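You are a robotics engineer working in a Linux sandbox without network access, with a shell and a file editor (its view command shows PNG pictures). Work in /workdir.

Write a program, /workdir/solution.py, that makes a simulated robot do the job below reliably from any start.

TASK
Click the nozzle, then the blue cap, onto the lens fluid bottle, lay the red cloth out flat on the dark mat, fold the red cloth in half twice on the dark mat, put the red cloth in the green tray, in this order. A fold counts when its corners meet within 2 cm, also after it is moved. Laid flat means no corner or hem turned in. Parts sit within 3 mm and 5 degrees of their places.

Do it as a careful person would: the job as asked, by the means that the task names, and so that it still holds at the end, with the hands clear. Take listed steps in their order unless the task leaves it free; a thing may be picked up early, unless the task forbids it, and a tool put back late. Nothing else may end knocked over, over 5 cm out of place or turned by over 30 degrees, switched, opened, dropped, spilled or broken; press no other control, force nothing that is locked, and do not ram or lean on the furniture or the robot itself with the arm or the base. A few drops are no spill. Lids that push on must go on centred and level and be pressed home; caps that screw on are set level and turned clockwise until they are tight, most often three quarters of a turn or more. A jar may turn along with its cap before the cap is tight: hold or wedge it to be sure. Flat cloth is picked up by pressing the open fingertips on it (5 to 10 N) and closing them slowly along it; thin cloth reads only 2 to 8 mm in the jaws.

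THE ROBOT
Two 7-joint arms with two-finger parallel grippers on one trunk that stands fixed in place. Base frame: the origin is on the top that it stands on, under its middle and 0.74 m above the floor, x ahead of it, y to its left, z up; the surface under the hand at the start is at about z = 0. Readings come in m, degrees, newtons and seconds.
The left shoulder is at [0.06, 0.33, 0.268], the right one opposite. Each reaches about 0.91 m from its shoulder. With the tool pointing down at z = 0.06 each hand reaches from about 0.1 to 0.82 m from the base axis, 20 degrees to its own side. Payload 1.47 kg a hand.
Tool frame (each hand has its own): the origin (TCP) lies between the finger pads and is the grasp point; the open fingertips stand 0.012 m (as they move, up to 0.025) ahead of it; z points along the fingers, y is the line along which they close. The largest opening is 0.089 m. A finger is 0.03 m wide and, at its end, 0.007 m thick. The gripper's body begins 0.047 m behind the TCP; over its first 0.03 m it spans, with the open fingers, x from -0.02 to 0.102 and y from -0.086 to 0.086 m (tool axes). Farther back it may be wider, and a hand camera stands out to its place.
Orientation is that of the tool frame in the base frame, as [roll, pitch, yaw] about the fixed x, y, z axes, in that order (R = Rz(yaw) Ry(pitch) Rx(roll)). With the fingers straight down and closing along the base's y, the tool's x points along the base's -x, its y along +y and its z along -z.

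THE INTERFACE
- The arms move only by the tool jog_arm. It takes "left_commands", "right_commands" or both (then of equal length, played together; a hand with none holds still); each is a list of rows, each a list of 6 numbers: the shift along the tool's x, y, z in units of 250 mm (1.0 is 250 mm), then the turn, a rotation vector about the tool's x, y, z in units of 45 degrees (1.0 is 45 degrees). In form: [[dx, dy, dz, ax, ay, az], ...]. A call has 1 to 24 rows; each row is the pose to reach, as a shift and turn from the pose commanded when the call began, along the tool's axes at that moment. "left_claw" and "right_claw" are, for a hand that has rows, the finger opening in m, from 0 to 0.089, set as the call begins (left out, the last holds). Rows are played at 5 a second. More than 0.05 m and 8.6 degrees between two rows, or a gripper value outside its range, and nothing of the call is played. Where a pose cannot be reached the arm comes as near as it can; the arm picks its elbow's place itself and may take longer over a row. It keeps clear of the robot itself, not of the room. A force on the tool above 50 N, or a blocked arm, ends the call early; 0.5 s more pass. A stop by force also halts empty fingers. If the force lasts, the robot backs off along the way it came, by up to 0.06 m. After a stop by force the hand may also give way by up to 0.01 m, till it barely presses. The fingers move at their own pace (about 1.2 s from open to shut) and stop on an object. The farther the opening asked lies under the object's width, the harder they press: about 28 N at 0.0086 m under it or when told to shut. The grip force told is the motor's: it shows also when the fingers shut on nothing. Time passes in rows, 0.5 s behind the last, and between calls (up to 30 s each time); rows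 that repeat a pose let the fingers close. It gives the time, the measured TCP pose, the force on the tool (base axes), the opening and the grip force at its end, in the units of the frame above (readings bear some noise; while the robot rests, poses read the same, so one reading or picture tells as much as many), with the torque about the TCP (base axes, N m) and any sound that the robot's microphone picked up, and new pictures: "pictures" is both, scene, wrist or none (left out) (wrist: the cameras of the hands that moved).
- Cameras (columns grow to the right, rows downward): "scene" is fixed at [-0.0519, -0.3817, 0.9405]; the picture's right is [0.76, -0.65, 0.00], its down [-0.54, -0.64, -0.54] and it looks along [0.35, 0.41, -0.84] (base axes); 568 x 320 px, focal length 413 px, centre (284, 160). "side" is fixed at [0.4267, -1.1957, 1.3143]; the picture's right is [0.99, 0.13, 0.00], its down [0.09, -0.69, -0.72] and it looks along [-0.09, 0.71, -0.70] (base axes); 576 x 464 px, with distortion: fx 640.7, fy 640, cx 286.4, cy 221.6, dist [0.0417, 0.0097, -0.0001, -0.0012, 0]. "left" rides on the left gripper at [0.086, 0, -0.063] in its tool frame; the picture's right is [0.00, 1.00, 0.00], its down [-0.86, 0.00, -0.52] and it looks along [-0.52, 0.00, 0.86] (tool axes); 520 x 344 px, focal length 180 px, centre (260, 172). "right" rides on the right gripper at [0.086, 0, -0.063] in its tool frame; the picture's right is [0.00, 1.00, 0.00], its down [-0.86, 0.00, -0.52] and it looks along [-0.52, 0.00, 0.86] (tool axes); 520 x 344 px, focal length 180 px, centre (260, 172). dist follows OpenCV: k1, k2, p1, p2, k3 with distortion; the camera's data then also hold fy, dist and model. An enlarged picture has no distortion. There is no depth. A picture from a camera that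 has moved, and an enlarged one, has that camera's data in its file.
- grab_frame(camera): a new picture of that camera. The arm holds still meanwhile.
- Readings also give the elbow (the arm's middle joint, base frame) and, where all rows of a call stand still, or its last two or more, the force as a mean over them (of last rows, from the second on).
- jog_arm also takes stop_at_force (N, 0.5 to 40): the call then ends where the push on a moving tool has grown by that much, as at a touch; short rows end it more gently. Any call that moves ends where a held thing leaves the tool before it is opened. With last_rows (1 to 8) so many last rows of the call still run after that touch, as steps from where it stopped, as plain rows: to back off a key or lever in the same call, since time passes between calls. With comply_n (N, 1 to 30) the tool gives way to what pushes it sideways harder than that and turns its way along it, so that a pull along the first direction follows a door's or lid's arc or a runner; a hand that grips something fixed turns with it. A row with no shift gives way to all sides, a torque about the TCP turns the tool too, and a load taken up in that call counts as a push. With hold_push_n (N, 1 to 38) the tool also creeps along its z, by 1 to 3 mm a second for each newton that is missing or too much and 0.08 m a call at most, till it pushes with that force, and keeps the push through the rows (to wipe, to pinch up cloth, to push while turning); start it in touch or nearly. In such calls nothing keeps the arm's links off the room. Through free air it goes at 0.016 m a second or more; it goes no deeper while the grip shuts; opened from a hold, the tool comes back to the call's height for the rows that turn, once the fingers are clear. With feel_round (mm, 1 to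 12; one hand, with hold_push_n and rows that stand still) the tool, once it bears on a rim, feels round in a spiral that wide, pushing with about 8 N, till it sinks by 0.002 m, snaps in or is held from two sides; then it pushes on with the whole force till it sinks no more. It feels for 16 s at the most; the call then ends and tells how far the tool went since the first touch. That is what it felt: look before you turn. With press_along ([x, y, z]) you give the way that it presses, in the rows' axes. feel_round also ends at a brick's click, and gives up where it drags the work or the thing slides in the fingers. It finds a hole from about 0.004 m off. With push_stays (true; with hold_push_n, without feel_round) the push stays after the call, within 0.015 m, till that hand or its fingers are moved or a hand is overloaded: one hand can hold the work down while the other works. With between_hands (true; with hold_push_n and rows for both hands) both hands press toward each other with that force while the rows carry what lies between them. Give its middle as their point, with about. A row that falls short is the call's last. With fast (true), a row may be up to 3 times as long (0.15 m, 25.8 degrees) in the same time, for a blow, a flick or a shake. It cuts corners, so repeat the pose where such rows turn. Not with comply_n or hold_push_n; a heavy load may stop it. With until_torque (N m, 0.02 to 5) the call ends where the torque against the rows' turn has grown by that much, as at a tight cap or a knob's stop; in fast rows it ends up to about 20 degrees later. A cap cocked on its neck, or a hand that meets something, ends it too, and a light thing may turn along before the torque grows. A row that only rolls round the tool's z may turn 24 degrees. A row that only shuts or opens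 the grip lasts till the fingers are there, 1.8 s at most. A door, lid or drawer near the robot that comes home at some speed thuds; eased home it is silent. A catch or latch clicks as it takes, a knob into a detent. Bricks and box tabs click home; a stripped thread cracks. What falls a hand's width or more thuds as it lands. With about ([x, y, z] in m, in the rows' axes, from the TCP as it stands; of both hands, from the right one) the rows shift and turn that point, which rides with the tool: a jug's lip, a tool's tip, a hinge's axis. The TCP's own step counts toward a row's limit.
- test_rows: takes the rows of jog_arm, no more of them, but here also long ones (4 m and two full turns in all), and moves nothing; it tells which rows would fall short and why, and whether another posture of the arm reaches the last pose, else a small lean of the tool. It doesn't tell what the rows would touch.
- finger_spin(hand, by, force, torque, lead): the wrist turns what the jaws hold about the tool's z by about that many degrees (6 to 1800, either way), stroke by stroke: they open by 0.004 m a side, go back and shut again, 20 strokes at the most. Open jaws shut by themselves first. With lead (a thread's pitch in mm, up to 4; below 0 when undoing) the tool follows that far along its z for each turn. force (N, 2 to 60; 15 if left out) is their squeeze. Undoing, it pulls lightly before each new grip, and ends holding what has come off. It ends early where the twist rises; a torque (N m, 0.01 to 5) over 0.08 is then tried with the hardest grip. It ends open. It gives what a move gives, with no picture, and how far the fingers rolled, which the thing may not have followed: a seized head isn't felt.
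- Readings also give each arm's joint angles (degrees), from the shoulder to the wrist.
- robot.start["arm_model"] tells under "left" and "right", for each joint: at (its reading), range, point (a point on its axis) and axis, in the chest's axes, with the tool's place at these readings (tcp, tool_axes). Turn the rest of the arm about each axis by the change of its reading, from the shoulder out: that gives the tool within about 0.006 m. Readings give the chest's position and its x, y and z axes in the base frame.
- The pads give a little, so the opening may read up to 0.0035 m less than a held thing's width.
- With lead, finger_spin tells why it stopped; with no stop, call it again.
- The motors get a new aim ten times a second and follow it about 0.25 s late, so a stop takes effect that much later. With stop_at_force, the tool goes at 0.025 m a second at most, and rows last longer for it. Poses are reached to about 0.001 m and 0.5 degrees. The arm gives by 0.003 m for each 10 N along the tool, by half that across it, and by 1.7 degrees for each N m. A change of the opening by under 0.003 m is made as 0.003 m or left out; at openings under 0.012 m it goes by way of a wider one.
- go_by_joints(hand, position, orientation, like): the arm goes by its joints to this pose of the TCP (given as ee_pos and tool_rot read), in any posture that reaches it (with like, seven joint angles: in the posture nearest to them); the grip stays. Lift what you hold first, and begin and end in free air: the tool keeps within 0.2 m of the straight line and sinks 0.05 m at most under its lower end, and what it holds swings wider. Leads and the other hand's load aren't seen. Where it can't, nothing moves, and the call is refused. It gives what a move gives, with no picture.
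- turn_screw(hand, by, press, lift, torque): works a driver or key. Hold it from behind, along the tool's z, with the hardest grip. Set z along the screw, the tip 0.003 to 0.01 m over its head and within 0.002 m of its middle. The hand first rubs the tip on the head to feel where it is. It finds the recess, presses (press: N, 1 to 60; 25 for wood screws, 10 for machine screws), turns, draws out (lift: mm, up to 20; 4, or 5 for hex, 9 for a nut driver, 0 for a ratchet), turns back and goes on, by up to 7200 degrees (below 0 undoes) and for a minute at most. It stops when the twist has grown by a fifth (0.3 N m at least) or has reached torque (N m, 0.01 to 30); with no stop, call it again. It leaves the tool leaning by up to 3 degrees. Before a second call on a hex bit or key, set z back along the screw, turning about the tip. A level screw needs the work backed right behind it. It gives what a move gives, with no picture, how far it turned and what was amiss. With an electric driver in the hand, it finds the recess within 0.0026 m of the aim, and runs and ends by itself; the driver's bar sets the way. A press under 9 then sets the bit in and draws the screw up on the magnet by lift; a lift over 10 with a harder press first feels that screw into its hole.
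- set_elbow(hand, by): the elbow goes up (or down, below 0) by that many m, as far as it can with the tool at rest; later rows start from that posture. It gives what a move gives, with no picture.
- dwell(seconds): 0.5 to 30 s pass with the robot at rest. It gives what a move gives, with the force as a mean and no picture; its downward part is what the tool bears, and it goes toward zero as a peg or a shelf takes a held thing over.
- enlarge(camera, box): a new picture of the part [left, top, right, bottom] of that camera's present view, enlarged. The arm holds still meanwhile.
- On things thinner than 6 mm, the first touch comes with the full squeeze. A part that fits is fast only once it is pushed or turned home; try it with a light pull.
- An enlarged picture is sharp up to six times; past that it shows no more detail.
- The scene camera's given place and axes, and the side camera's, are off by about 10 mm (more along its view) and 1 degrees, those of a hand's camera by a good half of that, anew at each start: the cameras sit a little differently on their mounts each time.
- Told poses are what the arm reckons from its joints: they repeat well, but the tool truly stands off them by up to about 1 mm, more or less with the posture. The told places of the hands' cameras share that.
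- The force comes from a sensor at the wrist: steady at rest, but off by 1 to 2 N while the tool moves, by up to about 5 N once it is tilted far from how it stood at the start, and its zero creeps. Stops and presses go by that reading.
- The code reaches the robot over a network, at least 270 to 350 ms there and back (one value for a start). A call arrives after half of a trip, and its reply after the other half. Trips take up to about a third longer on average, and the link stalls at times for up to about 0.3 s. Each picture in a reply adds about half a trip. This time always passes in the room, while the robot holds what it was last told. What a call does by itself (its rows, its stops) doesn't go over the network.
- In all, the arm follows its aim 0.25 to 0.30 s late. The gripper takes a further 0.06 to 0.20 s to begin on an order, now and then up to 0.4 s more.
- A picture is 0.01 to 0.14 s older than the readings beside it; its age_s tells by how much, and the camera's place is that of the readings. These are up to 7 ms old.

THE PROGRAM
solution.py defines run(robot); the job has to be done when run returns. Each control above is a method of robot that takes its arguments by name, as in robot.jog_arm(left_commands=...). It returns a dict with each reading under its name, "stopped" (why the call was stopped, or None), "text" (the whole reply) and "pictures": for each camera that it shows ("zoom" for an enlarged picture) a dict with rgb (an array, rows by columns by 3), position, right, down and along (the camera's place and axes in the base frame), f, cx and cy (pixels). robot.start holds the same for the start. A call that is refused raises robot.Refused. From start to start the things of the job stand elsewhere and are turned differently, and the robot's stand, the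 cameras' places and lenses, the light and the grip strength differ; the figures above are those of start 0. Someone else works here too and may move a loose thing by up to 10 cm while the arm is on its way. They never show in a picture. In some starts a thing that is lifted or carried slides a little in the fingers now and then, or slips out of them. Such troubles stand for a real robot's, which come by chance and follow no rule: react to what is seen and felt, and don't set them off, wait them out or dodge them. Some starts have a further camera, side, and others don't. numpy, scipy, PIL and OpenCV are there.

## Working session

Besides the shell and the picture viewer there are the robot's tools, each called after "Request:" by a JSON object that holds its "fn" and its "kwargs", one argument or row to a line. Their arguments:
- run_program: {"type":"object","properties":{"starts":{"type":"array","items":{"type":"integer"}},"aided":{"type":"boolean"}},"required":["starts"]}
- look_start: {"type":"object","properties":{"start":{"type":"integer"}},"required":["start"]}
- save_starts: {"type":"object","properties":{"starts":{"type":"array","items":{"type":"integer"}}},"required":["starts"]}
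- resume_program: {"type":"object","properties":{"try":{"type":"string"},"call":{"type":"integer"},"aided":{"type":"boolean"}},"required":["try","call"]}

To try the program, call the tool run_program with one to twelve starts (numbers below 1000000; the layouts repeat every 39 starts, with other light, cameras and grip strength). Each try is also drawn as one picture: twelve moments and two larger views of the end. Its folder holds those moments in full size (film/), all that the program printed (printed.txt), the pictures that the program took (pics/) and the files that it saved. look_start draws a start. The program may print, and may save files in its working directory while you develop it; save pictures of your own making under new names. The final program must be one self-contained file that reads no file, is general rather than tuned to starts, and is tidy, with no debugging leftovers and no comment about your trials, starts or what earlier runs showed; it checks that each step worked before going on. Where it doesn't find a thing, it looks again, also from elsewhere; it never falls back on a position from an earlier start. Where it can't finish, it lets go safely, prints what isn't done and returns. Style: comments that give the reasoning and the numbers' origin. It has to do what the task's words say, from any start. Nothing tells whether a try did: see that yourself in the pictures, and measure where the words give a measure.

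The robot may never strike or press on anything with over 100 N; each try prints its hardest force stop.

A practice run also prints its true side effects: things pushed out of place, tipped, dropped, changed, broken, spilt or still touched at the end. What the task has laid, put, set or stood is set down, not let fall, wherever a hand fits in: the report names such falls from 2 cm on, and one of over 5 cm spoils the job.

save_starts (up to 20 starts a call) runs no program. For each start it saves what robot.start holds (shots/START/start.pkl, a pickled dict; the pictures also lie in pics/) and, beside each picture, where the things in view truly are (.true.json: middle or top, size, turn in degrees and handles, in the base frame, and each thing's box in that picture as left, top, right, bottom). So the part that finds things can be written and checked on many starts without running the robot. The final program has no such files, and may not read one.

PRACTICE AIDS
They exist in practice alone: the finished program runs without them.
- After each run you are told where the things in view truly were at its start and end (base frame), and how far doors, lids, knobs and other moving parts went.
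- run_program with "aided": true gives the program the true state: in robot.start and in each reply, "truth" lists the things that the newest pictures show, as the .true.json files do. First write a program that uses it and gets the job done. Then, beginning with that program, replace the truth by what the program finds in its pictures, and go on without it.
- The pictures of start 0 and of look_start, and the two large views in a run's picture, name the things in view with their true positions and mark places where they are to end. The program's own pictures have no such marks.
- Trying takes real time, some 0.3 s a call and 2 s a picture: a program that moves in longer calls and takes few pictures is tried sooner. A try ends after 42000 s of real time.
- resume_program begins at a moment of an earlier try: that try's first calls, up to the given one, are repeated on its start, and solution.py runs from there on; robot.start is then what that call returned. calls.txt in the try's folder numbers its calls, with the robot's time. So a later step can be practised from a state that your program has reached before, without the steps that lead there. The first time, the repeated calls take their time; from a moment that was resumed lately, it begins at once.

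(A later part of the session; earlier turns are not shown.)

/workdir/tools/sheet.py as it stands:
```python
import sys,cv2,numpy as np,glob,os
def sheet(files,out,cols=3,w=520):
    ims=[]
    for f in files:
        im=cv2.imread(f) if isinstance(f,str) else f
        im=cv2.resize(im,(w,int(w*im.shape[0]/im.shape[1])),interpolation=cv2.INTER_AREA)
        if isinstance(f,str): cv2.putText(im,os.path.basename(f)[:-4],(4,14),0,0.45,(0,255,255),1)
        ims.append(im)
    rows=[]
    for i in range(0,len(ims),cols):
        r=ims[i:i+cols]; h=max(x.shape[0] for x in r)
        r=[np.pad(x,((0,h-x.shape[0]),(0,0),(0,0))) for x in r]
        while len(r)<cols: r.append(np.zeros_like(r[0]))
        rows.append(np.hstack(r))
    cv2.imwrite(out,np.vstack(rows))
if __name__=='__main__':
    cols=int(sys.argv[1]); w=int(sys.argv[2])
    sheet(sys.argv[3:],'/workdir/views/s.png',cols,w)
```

```bash
cd /workdir && cat dev/fold.py dev/main.py
```

```text
class Place(collections.namedtuple("Place", "middle course face tilt floor lead")):
    """Where and how a packet is laid.

    The course is the azimuth from its middle toward its held corner; the face tells which of its halves
    lies below (1 or -1); the tilt is the hand's last; the lead is how much farther than need be it is drawn.
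    """

    @property
    def front(self):
        """The way that the second fold faces."""
        return heading(self.course - 45 * self.face)

    @property
    def square(self):
        return Rectangle(self.middle, self.course + 45, (SIDE / 2, SIDE / 2))


class Folder(ClothWork):
    """Folds the flat cloth twice and takes it to the tray.

    Each fold pinches the middle line at both ends and lifts it: the halves then hang face to face,
    corner on corner, and are drawn down onto the mat together.
    """

    def __init__(self, bench):
        super().__init__(bench)
        self.loose = []     # where the cloth's own corners lie while it is folded
        self.lays = []      # the places where the packet has been laid down

    @staticmethod
    def fold_path(grips, ridge, end, tilt):
        """Two-hand poses that lift a pinched ridge, turn it to an azimuth and lay it down at `end`.

        Where the layers bend out of the jaws, the upper one takes the shorter way and so sticks out
        behind. In the end the fingers are therefore tilted back, which lessens that bend.
        """
        way, turn, middle = heading(ridge - 90), wrap(ridge - bearing(grips)), midpoint(grips)
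        hang = [swung(grips, middle + (end - way * 0.235 - middle) * t, 0.178, turn * t) for t in np.linspace(0, 1, 5)]
        # The cloth lies 6 mm thick at its bend, and fingers that have bitten deeper need room too.
        low = 0.006 + (FINGERTIP - grips["right"].z) * np.cos(np.radians(tilt))
        # The ridge's distance before its last place, and its height; the halves hang 0.148 m under it.
        steps = ((0.235, 0.165), (0.225, 0.132), (0.16, 0.112), (0.065, low + 0.026), (0.022, low + 0.002))
        lay = [swung(grips, end - way * before, height, turn, tilt * (before < 0.1)) for before, height in steps]
        # Going on a little with the jaws ajar, the rear finger brushes the ridge down.
        return hang, lay, {hand: pose.but(xy=pose.xy + way * 0.037, z=pose.z + 0.004) for hand, pose in lay[-1].items()}

    def lay_fold(self, grips, ridge, end, tilt):
        bench, way = self.bench, heading(ridge - 90)
        hang, lay, brush = self.fold_path(grips, ridge, end, tilt)
        self.carry(hang + lay[:1], speed=0.1, turn=28, rest=3)
        offsets(self, "hung", way)  #DEV
        self.carry(lay[1:], speed=0.12, turn=30, rest=1)
        offsets(self, "laid", way)  #DEV
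        bench.stay(HANDS, 2, claw=0.022)
        bench.move(by_hand([brush, carried(brush, midpoint(brush), 0.09)]), speed=0.08)
        bench.move(above(carried(hang[-1], midpoint(brush) - way * 0.04, CLEAR)))
        offsets(self, "released", way)  #DEV
        self.room.things["cloth"] = end - way * SIDE / 4
        return way

    def strip_places(self):
        """Ridge azimuths and places for the first fold that keep the strip on the mat and free, best first."""
        mat, places = self.room.mat, []
        # The strip is left aslant, so that for the second fold the hands stand side by side.
        for ridge in (105, 115, 125, 133):
            for middle in mat.middle + np.mgrid[-0.04:0.09:0.02, -0.09:0.08:0.02].reshape(2, -1).T:
                strip = Rectangle(middle, ridge, (SIDE, SIDE / 2))
                rim = np.linspace(strip.corners(), np.roll(strip.corners(), 1, axis=0), 6)
                if mat.outside(rim).max() < -0.015 and self.room.tray.outside(rim).min() > 0.025 \
                        and strip.outside(self.room.things["bottle"]) > 0.06:
                    places.append((dist(middle, (0.41, 0.14)) + abs(ridge - 125) / 300, ridge, middle))
        return [(ridge, middle + heading(ridge - 90) * SIDE / 4) for _, ridge, middle in sorted(places, key=lambda p: p[0])]

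    def strip_grips(self, shape):
        """For each way round that the cloth can be folded, the grips that the hands have room for; the best way first.

        The half behind the ridge ends up outside the packet, where a corner that curls up would dig into
        the mat or stand off. Inside, it is held flat.
        """
        options = []
        for side in range(4):
            start, end = shape.middle_line(side)
            across = unit(end - start)
            ends, turn = (end - across * 0.015, start + across * 0.015), abs(wrap(azimuth(across) - 115))
            grips = [{hand: astride(hand, xy, azimuth(across) + flip) for hand, xy, flip in zip(HANDS, ends, flips)}
                     for flips in ((0, 180), (180, 180), (0, 0), (180, 0))]
            # Up to 2 mm, a height may be an error of measurement.
            curl = max(*shape.heights[(shape.corners - start) @ left_of(across) > 0], 0.002)
            if turn < 130:
                options.append((curl + turn / 100000, [poses for poses in grips if self.grip_room(poses) > 0.002]))
        return [grips for _, grips in sorted(options, key=lambda option: option[0])]

    def plan_strip(self, shape):
        """Grips, ridge azimuth, place and tilt for the first fold."""
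        ways, places = self.strip_grips(shape), self.strip_places()
        for tilt, grips, (ridge, end) in itertools.product((35, 20, 0), ways, places):
            for poses in grips:
                hang, lay, brush = self.fold_path(poses, ridge, end, tilt)
                if all(self.path_room([step]) > 0.001 for step in (brush, lay[0], lay[2], hang[0], hang[2])):
                    return poses, ridge, end, tilt
        raise Setback("the hands have no room for the first fold")

    def fold_once(self, shape):
        """Fold the flat cloth to a strip; returns the direction of its closed edge."""
        poses, ridge, end, tilt = self.plan_strip(shape)
        LOG("FOLD1", ridge, end, round(bearing(poses)), "tilt", tilt); sort_corners(self, shape, poses)  #DEV
        mark(self, [p.xy for p in poses.values()], "fold1")  #DEV
        # Jaws that stall with a few of their 28 N let the ridge slip. The last tries are a quarter of the cloth's bending length off.
        if not self.take_ridge(poses, 7, (0.0, 0.0, 0.0035, -0.0035), lambda hand: self.bench.reading[hand + "_grasp_force"] > 15):
            raise Setback("the first fold could not be picked up")
        self.room.ridge = float(np.clip(min(map(self.bench.opening, HANDS)), 0.0018, 0.0024))
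        self.carry([carried(poses, midpoint(poses), 0.10)], speed=0.1, rest=1)
        return self.lay_fold(carried(poses, midpoint(poses), FINGERTIP, wider=0.003), ridge, end, tilt)

    def take_ridge(self, grips, push, asides, is_good):
        """Pinch until each of these hands holds a good ridge.

        From 6 mm on, a piece of cloth is wedged flat across the jaws. The hands then try again without
        a new look, which would only add a crease beside the first; `asides` tells how far off each try is.
        """
        bench = self.bench
        self.hover(grips)
        for aside in asides:
            poses = {hand: pose.but(xy=pose.xy + heading(bearing(grips) + 90) * aside) for hand, pose in grips.items()}
            self.set_on(poses, RIDGE)
            bench.stay(poses, 3, hold_push_n=push)
            self.draw_in(poses, push)
            if len(self.shut(poses)) < len(poses):
                push = min(push + 4, 15)
            elif all(is_good(hand) and bench.opening(hand) < 0.006 for hand in poses):
                return True
            self.let_out(poses, opening=RIDGE + 0.004)
        self.withdraw(poses)
        return False

    def packet_path(self, grip, place):
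        """Poses that lift the cloth by its middle, take it to a place and lay it down there, that point ahead."""
        (hand,), way, middle = grip, heading(place.course), midpoint(upright(grip))
        turn, end = wrap(place.course + 90 * place.face - bearing(grip)), place.middle + way * 0.088
        # The ridge slopes as it rises, until the corners hang nearly straight under the fingers.
        slope = 40
        start = end - way * (0.28 + place.lead)
        hang = [swung(grip, middle, height, slope=slope * share) for height, share in ((0.026, 0.45), (0.045, 0.9))] \
            + [swung(grip, middle + (start - middle) * t, 0.222, turn * t, slope=slope) for t in (0, 0.5, 1)]
        # The distance before the last place, the height (the corners hang 0.19 m under the fingers), and
        # how far the hand has come round to lay the ridge level.
        steps = ((0.268 + place.lead, 0.185, 0), (0.198 + place.lead, 0.16, 0), (0.068 + place.lead / 2, 0.055, 0.5), (0, 0.014, 1))
        lay = [swung(grip, end - way * before, place.floor + height, turn - 45 * place.face * share,
                     place.tilt * place.face * share, slope * (1 - share)) for before, height, share in steps]
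        brush = lay[-1][hand].but(xy=lay[-1][hand].xy + place.front * 0.022, z=lay[-1][hand].z + 0.002)
        return [[{hand: self.room.off_wall(hand, step[hand])} for step in part] for part in (hang, lay, [{hand: brush}])]

    def places_on_mat(self):
        """Places for the packet on the mat, best first: near the tray and heading for it."""
        mat, tray, options = self.room.mat, self.room.tray, []
        for course, tilt in itertools.product(range(-45, 1, 15), (35, 20)):
            for middle in mat.middle + np.mgrid[-0.06:0.13:0.03, -0.12:0.1:0.03].reshape(2, -1).T:
                place = Place(middle, course, 1, tilt, 0.0, 0.0)
                if self.is_free(place, 0.05):
                    options.append((abs(wrap(azimuth(tray.middle - middle) - course)) + 100 * dist(middle, tray.middle) - tilt, place))
        return [place for _, place in sorted(options, key=lambda option: option[0])]

    def places_past_rim(self, face):
        """Places on the mat to which the packet's tail is drawn over the tray's rim, best first.

        The layers cling to each other more than to the mat, so on the bare mat the lowest keeps any slack
        that it has got on touching down. The rim combs that out.
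        """
        tray, options = self.room.tray, []
        for course, aside, tilt in itertools.product(range(90, 160, 5), (-0.03, 0, 0.03, 0.06), (32, 12)):
            line = tray.middle + heading(course + 90) * aside + np.outer(np.arange(0, 0.42, 0.01), heading(course))
            rim = line[tray.outside(line) < 0][-1]
            places = (Place(middle, course, face, tilt, 0.0, max(dist(middle, rim) - 0.15, 0)) for middle in line[20:])
            for place in itertools.islice((place for place in places if self.is_free(place, 0.03)), 1):
                options.append((abs(wrap(course - tray.yaw, 45)) + 200 * (place.lead + abs(aside)) - tilt, place))
        return [place for _, place in sorted(options, key=lambda option: option[0])]

    def is_free(self, place, from_tray):
        corners = place.square.corners()
        return self.room.mat.outside(corners).max() < -0.015 and self.room.tray.outside(corners).min() > from_tray \
            and place.square.outside(self.room.things["bottle"]) > 0.04

    def places_in_tray(self):
        """Places for the packet in the tray, best first: square with it, a little back to leave the fingers room."""
        tray, options = self.room.tray, []
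        for course, tilt in itertools.product(range(-90, 1, 5), (35, 20, 5)):
            middle = tray.middle - heading(course) * 0.004 - heading(course - 45) * 0.012
            options.append((abs(wrap(course + 45 - tray.yaw, 90)) - tilt / 2, Place(middle, course, 1, tilt, 0.004, 0.0)))
        return [place for _, place in sorted(options, key=lambda option: option[0])]

    def plan_packet(self, grips, places):
        """The first of these places that one of these grips has room for, and that grip; else the pair with most room."""
        options = []
        for (rank, place), grip in itertools.product(enumerate(places), grips):
            hang, lay, brush = self.packet_path(grip, place)
            # The hanging cloth reaches 0.11 m to either side of the fingers; it must pass the bottle and the arm's post.
            run = place.middle - np.outer(np.linspace(0.2 + place.lead, 0.06, 8), heading(place.course))
            room = min(np.linalg.norm(run - self.room.things["bottle"], axis=1).min() - 0.125, arm_radius("left", run[0]) - 0.21)
            # A tilt across the arm's way uses up some of the last joint's range.
            room = min(room, *((138 - abs(pose.yaw - arm_azimuth(hand, pose.xy))) / 5000 for hand, pose in lay[-1].items()))
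            if room > -0.02:
                room = min(room, self.grip_room(grip), *(self.room.margin({**self.bench.parking, **step}) for step in hang + lay + brush))
            options.append((room - 0.004 * rank / len(places), room, grip, place))
            # The balls that stand for the hand are some millimetres too large, which the narrow tray has to make use of.
            if room > (-0.003 if place.floor else 0.002):
                break
        _, room, grip, place = max(options, key=lambda option: option[0])
        LOG("PACKET room %.3f" % room, place, "yaw", [round(p.yaw) for p in grip.values()], "tray %.0f" % wrap(place.course + 45 - self.room.tray.yaw, 90))  #DEV
        if room < -0.008:
            raise Setback("the hand has no room to lay the packet down")
        return grip, place

    def lay_packet(self, grip, place):
        """Hang the cloth from the hand that holds its middle and lay it down."""
        bench = self.bench
        hang, lay, (brush,) = self.packet_path(grip, place)
        self.carry(hang, speed=0.1, turn=25, rest=3)
        lag(self, grip, "hung", place.course + 90 * place.face)  #DEV
        self.carry(lay, speed=0.12, turn=30, rest=1)
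        bench.stay(grip, 2, claw=0.022)
        bench.move(by_hand([brush, carried(brush, midpoint(brush), 0.09)]), speed=0.08)
        bench.move(above(carried(upright(brush), place.middle, CLEAR)))
        lag(self, grip, "free", place.course + 90 * place.face)  #DEV
        self.room.things["cloth"] = place.middle
        self.lays.append(place)

    def fold_again(self, shape, closed):
        """Fold the strip to a packet, unless the grip is poor.

        Only the middle of the strip's closed edge is held, which is the middle of the whole cloth. All four
        corners are equally far from it, so they hang together, and both layers sag alike.
        """
        hem, edge = shape.middle_line(self.closed_side(shape, closed))
        across = unit(edge - hem)
        # The fingers, 30 mm wide, overlap the edge: it ties the lower layer to the upper one.
        grip, place = self.plan_packet([{"left": astride("left", edge - across * 0.01, azimuth(across))}], self.next_places())
        mark(self, [p.xy for p in grip.values()], "fold2"); sort_corners(self, shape, grip)  #DEV
        # Under a light push the layers slide together, and their ridge reads 2.2 mm or more. More than two
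        # tries at that only crease the strip; a thinner ridge may still do.
        if any(self.take_ridge(grip, 5, (0.0, 0.0), lambda hand: self.bench.opening(hand) > least) for least in (0.00215, 0.0)):
            self.lay_packet(grip, place)

    def next_places(self):
        """Places on the mat; those that do without the rim are for when there is no room beside the tray.

        The half that is laid below loses some 4 mm in the bend. Either half may be the longer one, so they take turns.
        """
        face = 1 if len(self.lays) in (2, 3, 5) else -1
        if V.seed % 2: face = 1 if len(self.lays) % 2 else -1  #DEV
        return self.places_past_rim(face) + self.places_past_rim(-face) + self.places_on_mat()

    def move_packet(self, shape, hand, places):
        """Take the packet up by the corner at which it was held and lay it down anew."""
        last = self.lays[-1]
        corner = max(shape.corners, key=lambda corner: corner @ heading(last.course))
        front = unit(np.diff(shape.lane(self.closed_side(shape, last.front), 0.5), axis=0)[0])
        start = corner - left_of(front) * last.face * 0.017 - front * 0.05
        xy = start + front * (shape.span(start, start + front)[1] - 0.017)
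        grips = [{hand: self.room.off_wall(hand, astride(hand, xy, azimuth(front) + turn))} for turn in (90, -90)]
        mark(self, [xy], "move")  #DEV
        # The outer finger, 30 mm wide, stands up to 47 mm from the grip. On the tray's rim it would push the tray away.
        finger = xy + front * 0.047 + np.outer((-0.015, 0.015), left_of(front))
        if self.room.tray.outside(xy) < 0 < self.room.tray.outside(finger).max() + 0.004:
            return
        try:
            grip, place = self.plan_packet(grips, places)
            if self.scoop(hand, tipped(grip[hand], -front * 10, 0), front):
                self.lay_packet(grip, place)
        except Setback as setback:
            print("Trying again:", setback)

    def scoop(self, hand, shut, front):
        """Take all layers at a closed edge. One finger stands off the cloth and scoops the edge up against the other."""
        bench, opening = self.bench, 0.03
        pose = shut.but(xy=shut.xy + front * (opening - 0.0055) / 2)
        self.hover({hand: pose})
        self.set_on({hand: pose}, opening, 0.018)
        bench.stay([hand], 2, hold_push_n=4)
        for share in (0.5, 1.0):
            bench.move({hand: pose.toward(shut, share).but(z=bench.aim[hand].z)},
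                       rest=1, hold_push_n=4, claw=opening - share * (opening - 0.0055))
        held = self.shut([hand])
        if not held:
            self.withdraw([hand])
        return bool(held)

    def view_strip(self, closed):
        shape = self.view(tag="strip")
        self.loose = list(np.roll(shape.corners, -self.closed_side(shape, closed), axis=0)[2:])
        return shape

    def view_packet(self):
        shape = self.view(tag="packet")
        self.loose = [min(shape.corners, key=lambda corner: corner @ heading(self.lays[-1].course))]
        return shape

    def fold_twice(self, shape):
        """Fold the flat cloth to a packet; returns its shape."""
        self.loose, self.lays = [], []
        closed = self.fold_once(shape)
        for count in range(3):
            shape = self.view_strip(closed)
            result(self, shape, "strip" if count == 0 else "again")  #DEV
            # A ridge that has been raised and let go again ruffles the strip a little.
            if not shape.is_strip(0.005 if count else 0.0):
                raise Setback("the first fold is askew")
            try:
                self.fold_again(shape, closed)
            except Setback as setback:
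                print("Trying again:", setback)
            if self.lays:
                return self.settle()
        raise Setback("the strip could not be picked up")

    def settle(self):
        """Hang the packet and lay it on the mat anew until its corners meet; returns its shape.

        The layers settle a little each time, so it is done once at least. At first much less than 2 cm is
        asked for, to be sure.
        """
        for count in itertools.count():
            shape = self.view_packet()
            result(self, shape, "packet")  #DEV
            if count < MIN_LAYS - 1 and shape.is_packet(0.02): self.move_packet(shape, "left", self.next_places()); continue  #DEV
            if count and shape.is_packet(0.0013 * count) and self.room.mat.outside(shape.line).max() < 0:
                return shape
            # A packet that has fanned out isn't folded through the cloth's middle.
            if count == 5 or not shape.is_packet(0.02):
                raise Setback("the second fold is askew")
            self.move_packet(shape, "left", self.next_places())

    @staticmethod
    def closed_side(shape, front):
        return max(range(4), key=lambda side: unit(np.diff(shape.lane(side, 0.5), axis=0)[0]) @ front)

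    def stow(self, shape, slack):
        """Put the packet in the tray, and see that it lies there within so much slack of a neat one's measures."""
        for count in range(8):
            if count % 3 == 2:
                # What the right hand can't take as it lies, the left one lays out anew for it.
                self.move_packet(shape, "left", self.places_past_rim(-1) + self.places_on_mat())
            else:
                self.bench.find_tray()
                self.move_packet(shape, "right", self.places_in_tray())
            shape = self.view_packet()
            result(self, shape, "tray" if self.lays[-1].floor else "packet")  #DEV
            if self.lays[-1].floor or not shape.is_packet(0.02):
                break
        if self.room.tray.outside(shape.line).max() > 0.005 or not shape.is_packet(slack):
            raise Setback("the packet has slipped on its way to the tray")


def cloth_into_tray(bench, done):
    """Lay the cloth flat, fold it and stow it. A fold that comes out askew is opened and made anew."""
    flattener, folder = Flattener(bench), Folder(bench)
    for attempt in range(10):
        del done[2:]
        shape = flattener.lay_flat(folder.loose)
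        done.append(STEPS[2])
        result(folder, shape, "flat")  #DEV
        try:
            shape = folder.fold_twice(shape)
            shape = trials(folder, shape)  #DEV
            done.append(STEPS[3])
            # Each new attempt adds creases, so it is judged a little less strictly.
            folder.stow(shape, 0.004 + 0.0015 * attempt)
            return done.append(STEPS[4])
        except Setback as setback:
            print("Trying again:", setback)
    raise Failed("the cloth's corners would not meet")


def clear_hands(bench):
    """Set down whatever a hand still holds, and take both hands up and aside."""
    for hand in HANDS:
        try:
            if 0.0006 < bench.opening(hand) < 0.03:
                bench.touch(hand, bench.aim[hand])
                bench.stay([hand], 2, claw=0.045)
            bench.rise([hand], max(CLEAR, bench.aim[hand].z))
        except bench.robot.Refused as refusal:
            print(f"The {hand} hand can't rise: {refusal}")
    for hand in HANDS:
        bench.park(hand)


STEPS = ("click the nozzle onto the bottle", "click the blue cap on", "lay the cloth out flat",
         "fold the cloth twice", "put the cloth in the tray")


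def run(robot):
    robot = Spy(robot)  #DEV
    bench, done = Bench(robot), []
    try:
        bench.survey()
        assembler = Assembler(bench)
        for part, step in zip((NOZZLE, CAP), STEPS):
            if skip_assembly(bench): done.append(step); continue  #DEV
            assembler.fit(part)
            check(assembler, "DONE")  #DEV
            done.append(step)
        # The search for the cloth begins on the right hand's side of the table.
        bench.room.things["cloth"] = bench.room.mat.middle + (-0.1, -0.45)
        cloth_into_tray(bench, done)
    except (Failed, robot.Refused) as problem:
        print(f"Stopped: {problem}. Not done: {'; '.join(STEPS[len(done):])}.")
    except Exception: LOG("EXC", traceback.format_exc()); print("BUG")  #DEV
    clear_hands(bench)
    finish(bench)  #DEV
```

```bash
cd /workdir && sed -n 238,275p dev/flatten.py; cat dev/cloth.py; cat dev/r48.py dev/res2.py; ls runs/111_start71/
```

```text
        self.unpinch([hand], way)
        self.room.things["cloth"] = self.place

    def plan_spread(self, shape, offers, turn_over):
        """Grips on pairs of tips that the two hands can take, with the way to carry them; the most promising first."""
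        pairs = []
        for worth, a, b in offers:
            missed = sum(min(dist(xy, a.xy), dist(xy, b.xy)) < 0.05 for xy in self.missed)
            # The arms are cramped where they draw the cloth toward the robot.
            cramped = shape.area > 0.5 * SIDE ** 2 and unit(2 * shape.middle - a.xy - b.xy)[0] > 0.4 and not turn_over
            if dist(a.xy, b.xy) > 0.12 and worth > 0:
                pairs.append((worth + self.chanciness * self.random.random() - missed - 0.7 * cramped, a, b))
        self.chanciness = min(self.chanciness + 0.1, 0.5)
        for _, a, b in sorted(pairs, key=lambda pair: -pair[0])[:12]:
            ways = [*self.ways_to_hang(shape, a, b, turn_over), *self.ways_to_hang(shape, b, a, turn_over)]
            if ways:
                LOG("PAIR", a.k, b.k, round(dist(a.xy, b.xy), 2), "worth %.2f" % _, "over", turn_over)  #DEV
                yield max(ways, key=lambda option: option[0])[1:]

    def stances(self, shape, hand, tip, toward):
        """(cost, pose) for the ways in which a hand can stand on a tip."""
        for rank, (xy, ridge) in enumerate(grips_at(shape, tip, toward)):
            for flip, lean in itertools.product((0, 180), (0, 12)):
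                # Hands that stand close have to lean away from each other.
                pose = astride(hand, xy, ridge + flip, heading(ridge) * lean * np.sign(heading(ridge) @ toward))
                if self.grip_room({hand: pose}) > 0.002:
                    yield rank / 200 + flip / 90000 + np.linalg.norm(pose.lean) / 1500, pose

    def ways_to_hang(self, shape, left, right, turn_over):
        """Workable ways (score, grips, path, direction of the lay) for these tips in these hands."""
        line = unit(left.xy - right.xy)
        if abs(wrap(90 - azimuth(line))) > 115:
            return
        stances = itertools.product(self.stances(shape, "left", left, -line), self.stances(shape, "right", right, line))
        grips = ((a + b, dict(zip(HANDS, poses))) for (a, b), poses in
                 sorted((tuple(zip(*pair)) for pair in stances), key=lambda pair: sum(pair[0])))
        for cost, poses in itertools.islice((grip for grip in grips if self.grip_room(grip[1]) > 0.002), 6):
            # Drawn on the way that it already trails, the cloth keeps the same face up.

# The cloth bends in lengths of about 15 mm. Fingers set this far apart raise a sharp ridge even when
# they stand 7 mm off; from 50 mm a piece may wedge flat across the jaws, and at 34 mm none rises.
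RIDGE = 0.043


def midpoint(poses):
    return np.mean([pose.xy for pose in poses.values()], axis=0)


def bearing(poses):
    """Azimuth of the line from the right hand to the left; for one hand, that of the ridge in its jaws."""
    if len(poses) == 1:
        return 45 + wrap(next(iter(poses.values())).yaw - 45, 180)
    return azimuth(poses["left"].xy - poses["right"].xy)


def width(poses):
    return dist(poses["left"].xy, poses["right"].xy)


def carried(poses, middle, z, turn=0.0, wider=0.0):
    """Two hands moved as one body: turned about their middle, which goes to a new place."""
    spin = np.array([heading(turn), left_of(heading(turn))]).T
    offsets = {hand: spin @ (pose.xy - midpoint(poses)) for hand, pose in poses.items()}
    return {hand: Pose(middle + offsets[hand] + unit(offsets[hand]) * wider / 2, z, pose.yaw + turn, spin @ pose.lean)
            for hand, pose in poses.items()}


def tipped(pose, lean, height):
    """The hand leant further about its fingertips, which go to this height."""
    leant = pose.but(lean=pose.lean + lean)
    p = np.array([*(pose.p + FINGERTIP * pose.R[:, 2])[:2], height]) - FINGERTIP * leant.R[:, 2]
    return leant.but(xy=p, z=p[2])


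def upright(poses):
    """The hands stood up straight over their fingertips."""
    return {hand: pose.but(xy=pose.xy + FINGERTIP * pose.R[:2, 2], lean=(0, 0)) for hand, pose in poses.items()}


def swung(grips, middle, height, turn=0.0, tilt=0.0, slope=0.0):
    """Hands that took hold of a ridge on the table, moved as one body by the middle of their fingertips.

    The ridge slopes down toward its right end, tilts back about its level line and turns about the vertical.
    """
    line, pivot = bearing(grips), np.append(midpoint(upright(grips)), 0)
    R = Rotation.from_euler("z", line + turn, degrees=True) * Rotation.from_euler("zyx", [-line, -slope, tilt], degrees=True)
    return {hand: Pose.from_matrix(np.append(middle, height) + R.apply(pose.p - pivot), R.as_matrix() @ pose.R, pose.yaw + turn)
            for hand, pose in grips.items()}


def eased(poses):
    """The poses, leant as far as the arms need to reach them and to keep clear of each other."""
    poses = {hand: within_reach(hand, pose) for hand, pose in poses.items()}
    if len(poses) < 2:
        return poses
    # It is the wrist of the arm that is stretched out the more that can keep back.
    hand = "right" if arm_radius("right", poses["right"].xy) > arm_radius("left", poses["left"].xy) - 0.15 else "left"
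    pose, other = poses[hand], body(OTHER[hand], poses[OTHER[hand]])
    way = heading(arm_azimuth(hand, pose.xy) + (25 if hand == "right" else -10))
    for lean in range(0, 25, 3):
        leant = tipped(pose, way * lean, pose.z + FINGERTIP * pose.R[2, 2])
        if gap(other, body(hand, leant)) > (0.008 if hand == "right" else 0.025):
            break
    return {**poses, hand: leant}


def above(poses):
    """Where hands come to their grips and leave them: high over them, and close hands 6 cm farther apart."""
    if len(poses) == 2:
        return eased(carried(poses, midpoint(poses), CLEAR, wider=np.clip(0.27 - width(poses), 0, 0.06)))
    return {hand: within_reach(hand, pose.but(z=CLEAR)) for hand, pose in poses.items()}


def by_hand(steps):
    """A list of steps, each with a pose for every hand at work, as a list of poses for each hand."""
    steps = [eased(step) for step in steps]
    return {hand: [step[hand] for step in steps] for hand in steps[0]}


def strain(poses):
    """A small cost for leaning and for wrists far from the middle of their range, in m of room."""
    return sum(np.linalg.norm(pose.lean) / 5000 + abs(pose.yaw - arm_azimuth(hand, pose.xy)) / 100000
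               for hand, pose in poses.items())


class ClothWork:
    """What all work on the cloth needs: seeing it, pinching it and letting it go."""

    def __init__(self, bench):
        self.bench, self.room = bench, bench.room
        self.trail = []

    def view(self, tag=""):
        """The cloth's shape, from above and enlarged."""
        bench, mat = self.bench, self.room.mat
        around = self.room.things["cloth"]
        for turn in (20, -25, 70, 0):
            hand = "right" if around[1] < mat.middle[1] - 0.24 else "left"
            yaw = arm_azimuth(hand, around) + (turn if hand == "left" else -turn)
            picture = bench.look(hand, around, 0.42, yaw)
            shape = find_cloth(picture, mat, around, 0.4, 0.002)
            if shape is None:
                around = mat.middle if hand == "right" else mat.middle - (0.1, 0.45)
                continue
            around = self.room.things["cloth"] = shape.middle
            if shape.whole:
                break
        if shape is None:
            raise Failed("the red cloth is nowhere in sight")
        picture = bench.close_up(hand, picture, at_height(shape.line, 0.002))
        shape = find_cloth(picture, mat, shape.middle, 0.26) or shape
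        label(self, shape, picture, hand, tag)  #DEV
        return shape

    def hover(self, poses):
        """Bring the hands over their grips, first the one with the freer way; a hand with none waits aside."""
        bench, over = self.bench, above(poses)

        def room(hand):
            return gap(body(hand, over[hand]), body(OTHER[hand], bench.aim[OTHER[hand]]))

        for hand in HANDS:
            if hand not in poses or (len(poses) == 2 and max(map(room, HANDS)) < 0.08):
                bench.park(hand)
        if not all(bench.go(hand, over[hand]) for hand in sorted(over, key=room, reverse=True)):
            raise Setback("a hand could not get over the cloth")

    def set_on(self, poses, opening, thickness=0.012):
        """Set the fingertips, opened so far, on the cloth."""
        low = {hand: pose.but(z=0.05) for hand, pose in poses.items()}
        self.bench.move(low, claw=opening, rest=1)
        if self.shortfall(low) > 0.008:
            self.withdraw(poses)
            raise Setback("a hand could not get down to the cloth")
        for hand, pose in poses.items():
            self.bench.touch(hand, pose, thickness)
        self.trail = [{hand: self.bench.aim[hand].but(z=0.05) for hand in HANDS}]

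    def shortfall(self, poses):
        return max(dist(self.bench.aim[hand].p, pose.p) for hand, pose in poses.items())

    def carry(self, steps, **options):
        """Take the held cloth through these steps. If the arms can't, it goes back the way it came and is let go."""
        self.bench.move(by_hand(steps), **options)
        off = [self.shortfall(eased(step)) for step in steps]
        if off[-1] < 0.012:
            self.trail += steps
            return
        back = [{hand: step[hand] for hand in steps[0]} for step in self.trail + steps[:int(np.argmin(off))]][::-1]
        self.bench.move(by_hand(back), speed=0.12)
        self.unpinch(list(steps[0]))
        raise Setback("the arms could not go all the way with the cloth")

    def nip(self, poses, opening, push, rows):
        """Set the open fingertips on the cloth, press for so many rows, and shut them; returns the hands that hold it."""
        self.set_on(poses, opening)
        if rows:
            self.bench.stay(poses, rows, hold_push_n=push)
        self.bench.stay(poses, 2, hold_push_n=push, claw=0.0055)
        return self.shut(poses)

    def pinch(self, poses, layered=False):
        """Pinch up the cloth under each hand; returns the hands that hold it.

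        A hand that gets nothing tries once more: wider, firmer and a little farther in. Where the
        cloth lies in layers, a hand tries until it has the top one alone; a firm push favours that.
        """
        held = self.nip(poses, 0.045, 6, 0)
        empty = {hand: pose.but(xy=pose.xy + 0.007 * unit(self.room.things["cloth"] - pose.xy))
                 for hand, pose in poses.items() if hand not in held}
        if empty:
            self.nip(empty, 0.06, 9, 2)
        for _ in range(4 * layered):
            thick = {hand: pose for hand, pose in poses.items() if not self.holds_one_layer(hand)}
            if thick:
                self.let_out(thick, opening=0.049)
                self.nip(thick, 0.045, 12, 3)
        return self.holding(poses)

    def draw_in(self, poses, push, steps=3, start=RIDGE, stop=0.0055):
        """Close the fingers in steps along the cloth, under a push that has built up before."""
        for opening in np.linspace(start, stop, steps + 1)[1:]:
            self.bench.move({hand: pose.but(z=self.bench.aim[hand].z) for hand, pose in poses.items()},
                            rest=1, hold_push_n=push, claw=opening)

    def shut(self, hands):
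        self.bench.stay(hands, claw=0.0)
        self.bench.shift(hands, up=0.02, speed=0.1, rest=1)
        LOG("PINCH", [(h, self.bench.opening(h), self.bench.reading[h + "_grasp_force"]) for h in hands])  #DEV
        return self.holding(hands)

    def holding(self, hands):
        # One layer of cloth reads about 1 mm in the jaws.
        return [hand for hand in hands if self.bench.opening(hand) > 0.0006]

    def holds_one_layer(self, hand):
        return 0.0006 < self.bench.opening(hand) < 1.12 * self.room.ridge

    def let_out(self, hands, way=(0.0, 0.0), opening=0.055):
        """Open under a light push, the rear finger standing still: that draws the ridge out flat again."""
        bench, goals = self.bench, {}
        bench.move({hand: bench.aim[hand].but(z=FINGERTIP + 0.005) for hand in hands}, speed=0.1)
        bench.stay(hands, 2, hold_push_n=5)
        for hand in hands:
            pose = bench.aim[hand]
            jaws = heading(pose.yaw + 90)
            goals[hand] = pose.but(xy=pose.xy + jaws * 0.45 * opening * np.clip(1.6 * jaws @ way, -1, 1))
        bench.move(goals, speed=0.03, rest=2, claw=opening, hold_push_n=5)

    def unpinch(self, hands, way=(0.0, 0.0)):
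        self.let_out(hands, way)
        self.withdraw(hands)

    def withdraw(self, hands):
        self.bench.shift(hands, up=0.04, speed=0.1)
        self.bench.move(above({hand: self.bench.aim[hand] for hand in hands}), claw=OPEN)

    def grip_room(self, poses):
        """The least room that the hands have at these grips and on their way down; a hand with none waits aside."""
        waiting = self.bench.parking
        room = self.room.margin({**waiting, **poses})
        return min(room, self.room.margin({**waiting, **above(poses)}) + 0.005) if room > -0.01 else room

    def path_room(self, steps):
        """The least room that the hands, and the cloth that hangs between them, have along a path."""
        room = []
        for step in steps:
            line = np.linspace(step["left"].xy, step["right"].xy, 12)
            near = np.linalg.norm(line - self.room.things["bottle"], axis=1).min()
            room += [self.room.margin(eased(step)), near - 0.05 if step["left"].z < 0.35 else 1]
        return min(room)
RESUME=open('/workdir/resume.txt').read().strip()
def experiment(fo,closed,spec):
    b=fo.bench; fl=Flattener(b); sh=fl.view(tag='flat')
    for D,h,run_,lean in spec['tries']:
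        k=int(np.argmax(sh.missing)); c=sh.corners[k]; out=unit(c-sh.middle); m=sh.missing[k]; j=int(np.argmax(sh.C[:,:2]@out))
        print('missing',(sh.missing*1000).round(),sh.angles.round(),'try',D,h,run_,lean)
        if m<0.007: break
        def show(tag):
            b.note(b.robot.grab_frame(camera='scene')); q=np.array(b.robot.truth['red cloth']['own_corners'])[j]; p=b.aim[hand]
            print(' %s out %.0f side %.0f z %.0f w%.0f;'%(tag,1000*(q[:2]-p.xy)@out,1000*(q[:2]-p.xy)@left_of(out),q[2]*1000,b.opening(hand)*1e4),end='')
        opts=[{hd:astride(hd,c-out*(m+D/1000),azimuth(out)+t)} for hd in HANDS for t in (90,-90)]
        poses=max(opts,key=lambda p:min(fl.grip_room(p),0.01)-strain(p)); hand,=poses; pose=poses[hand]
        fl.hover(poses); show('over'); fl.nip(poses,0.045,6,2); show('pinch')
        up=tipped(pose,out*lean,h/1000); b.move({hand:up},speed=0.08,rest=3); show('up')
        b.move({hand:up.but(xy=up.xy-out*run_/2000)},speed=0.05,rest=1); show('half')
        low=tipped(pose.but(xy=pose.xy-out*run_/1000),out*0,0.005); b.move({hand:low},speed=0.05,rest=1); show('low')
        fl.unpinch([hand],-out); show('free'); print(); sh=fl.view(tag='flat')
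    print('missing',(sh.missing*1000).round(),sh.angles.round())
import glob,os,re
def resume(robot):
    run='/workdir/runs/'+RESUME; log=open(run+'/log.txt').read()
    b=Bench(Spy(robot)); r=b.room
    l=[l for l in log.split('\n') if l.startswith('CALIB')][-1]; b.mounts=eval(l[l.index('{'):],{'array':np.array}); mid=np.array(re.findall(r'\[([^\]]*)\]',l)[0].split(),float); r.mat=Rectangle(mid,0,(.45,.5))
    l=[l for l in log.split('\n') if l.startswith('TRAY')][0]; r.tray=Rectangle(np.array(re.findall(r'\[([^\]]*)\]',l)[0].split(),float),float(l.split(']')[1].split()[0]),(.222,.222))
    b.note(b.robot.grab_frame(camera='scene')); T=b.robot.truth; s=int(run.split('start')[-1])%39
    for f in glob.glob(f'/workdir/shots/{s}/pics/*.true.json'):
        for q in json.load(open(f))['things']: T.setdefault(q['name'],q)
    r.things['bottle']=np.array(T['lens fluid bottle']['centre'][:2]); r.things['cloth']=np.array(T['red cloth']['centre'][:2])
    b.parking['left']=Pose((0.26,max(0.48,mid[1]+0.36)),0.28,10); V.seed=0
    f=[l for l in log.split('\n') if l.startswith('FOLD1')]
    return b,heading(float(f[0].split()[1])-90) if f else None
def pop():
    L=[l for l in open('/workdir/queue.txt') if l.strip()]; open('/workdir/queue.txt','w').writelines(L[1:]); return eval('dict(%s)'%L[0]),L[0].strip()
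def run(robot):
    b,closed=resume(robot); spec,text=pop(); LOG('SPEC',text); print(text); fo=Folder(b)
    try: experiment(fo,closed,spec)
    except Exception: LOG("EXC", traceback.format_exc()); print("BUG")
    finish(b)
calls.txt
data.pkl
film
film.png
log.txt
pics
printed.txt
solution.py
v_01flat.jpg
v_02flat.jpg
v_03flat.jpg
```

```bash
cd /workdir && python3 tools/sheet.py 3 520 runs/111_start71/v_0*flat.jpg; cat runs/111_start71/printed.txt
```

```text
tries=[(45,22,40,0),(40,25,40,25)]
missing [15.  4.  6.  2.] [127.  96. 101.  95.] try 45 22 40 0
 over out 41 side 1 z 1 w888; pinch out 28 side 3 z 1 w20; up out 25 side 2 z 1 w20; half out 25 side 2 z 1 w20; low out 35 side 1 z 1 w20; free out 65 side -1 z 1 w888;
missing [90.  4.  8.  2.] [123.  96.  97.  88.] try 40 25 40 25
 over out 41 side -4 z 1 w888; pinch out 17 side 0 z 1 w25; up out 29 side -1 z 11 w25; half out 30 side -1 z 11 w25; low out 26 side -2 z 1 w25; free out 47 side -9 z 1 w888;
missing [153.  11.   7.   8.] [109.  97. 100.  88.]
t223
```

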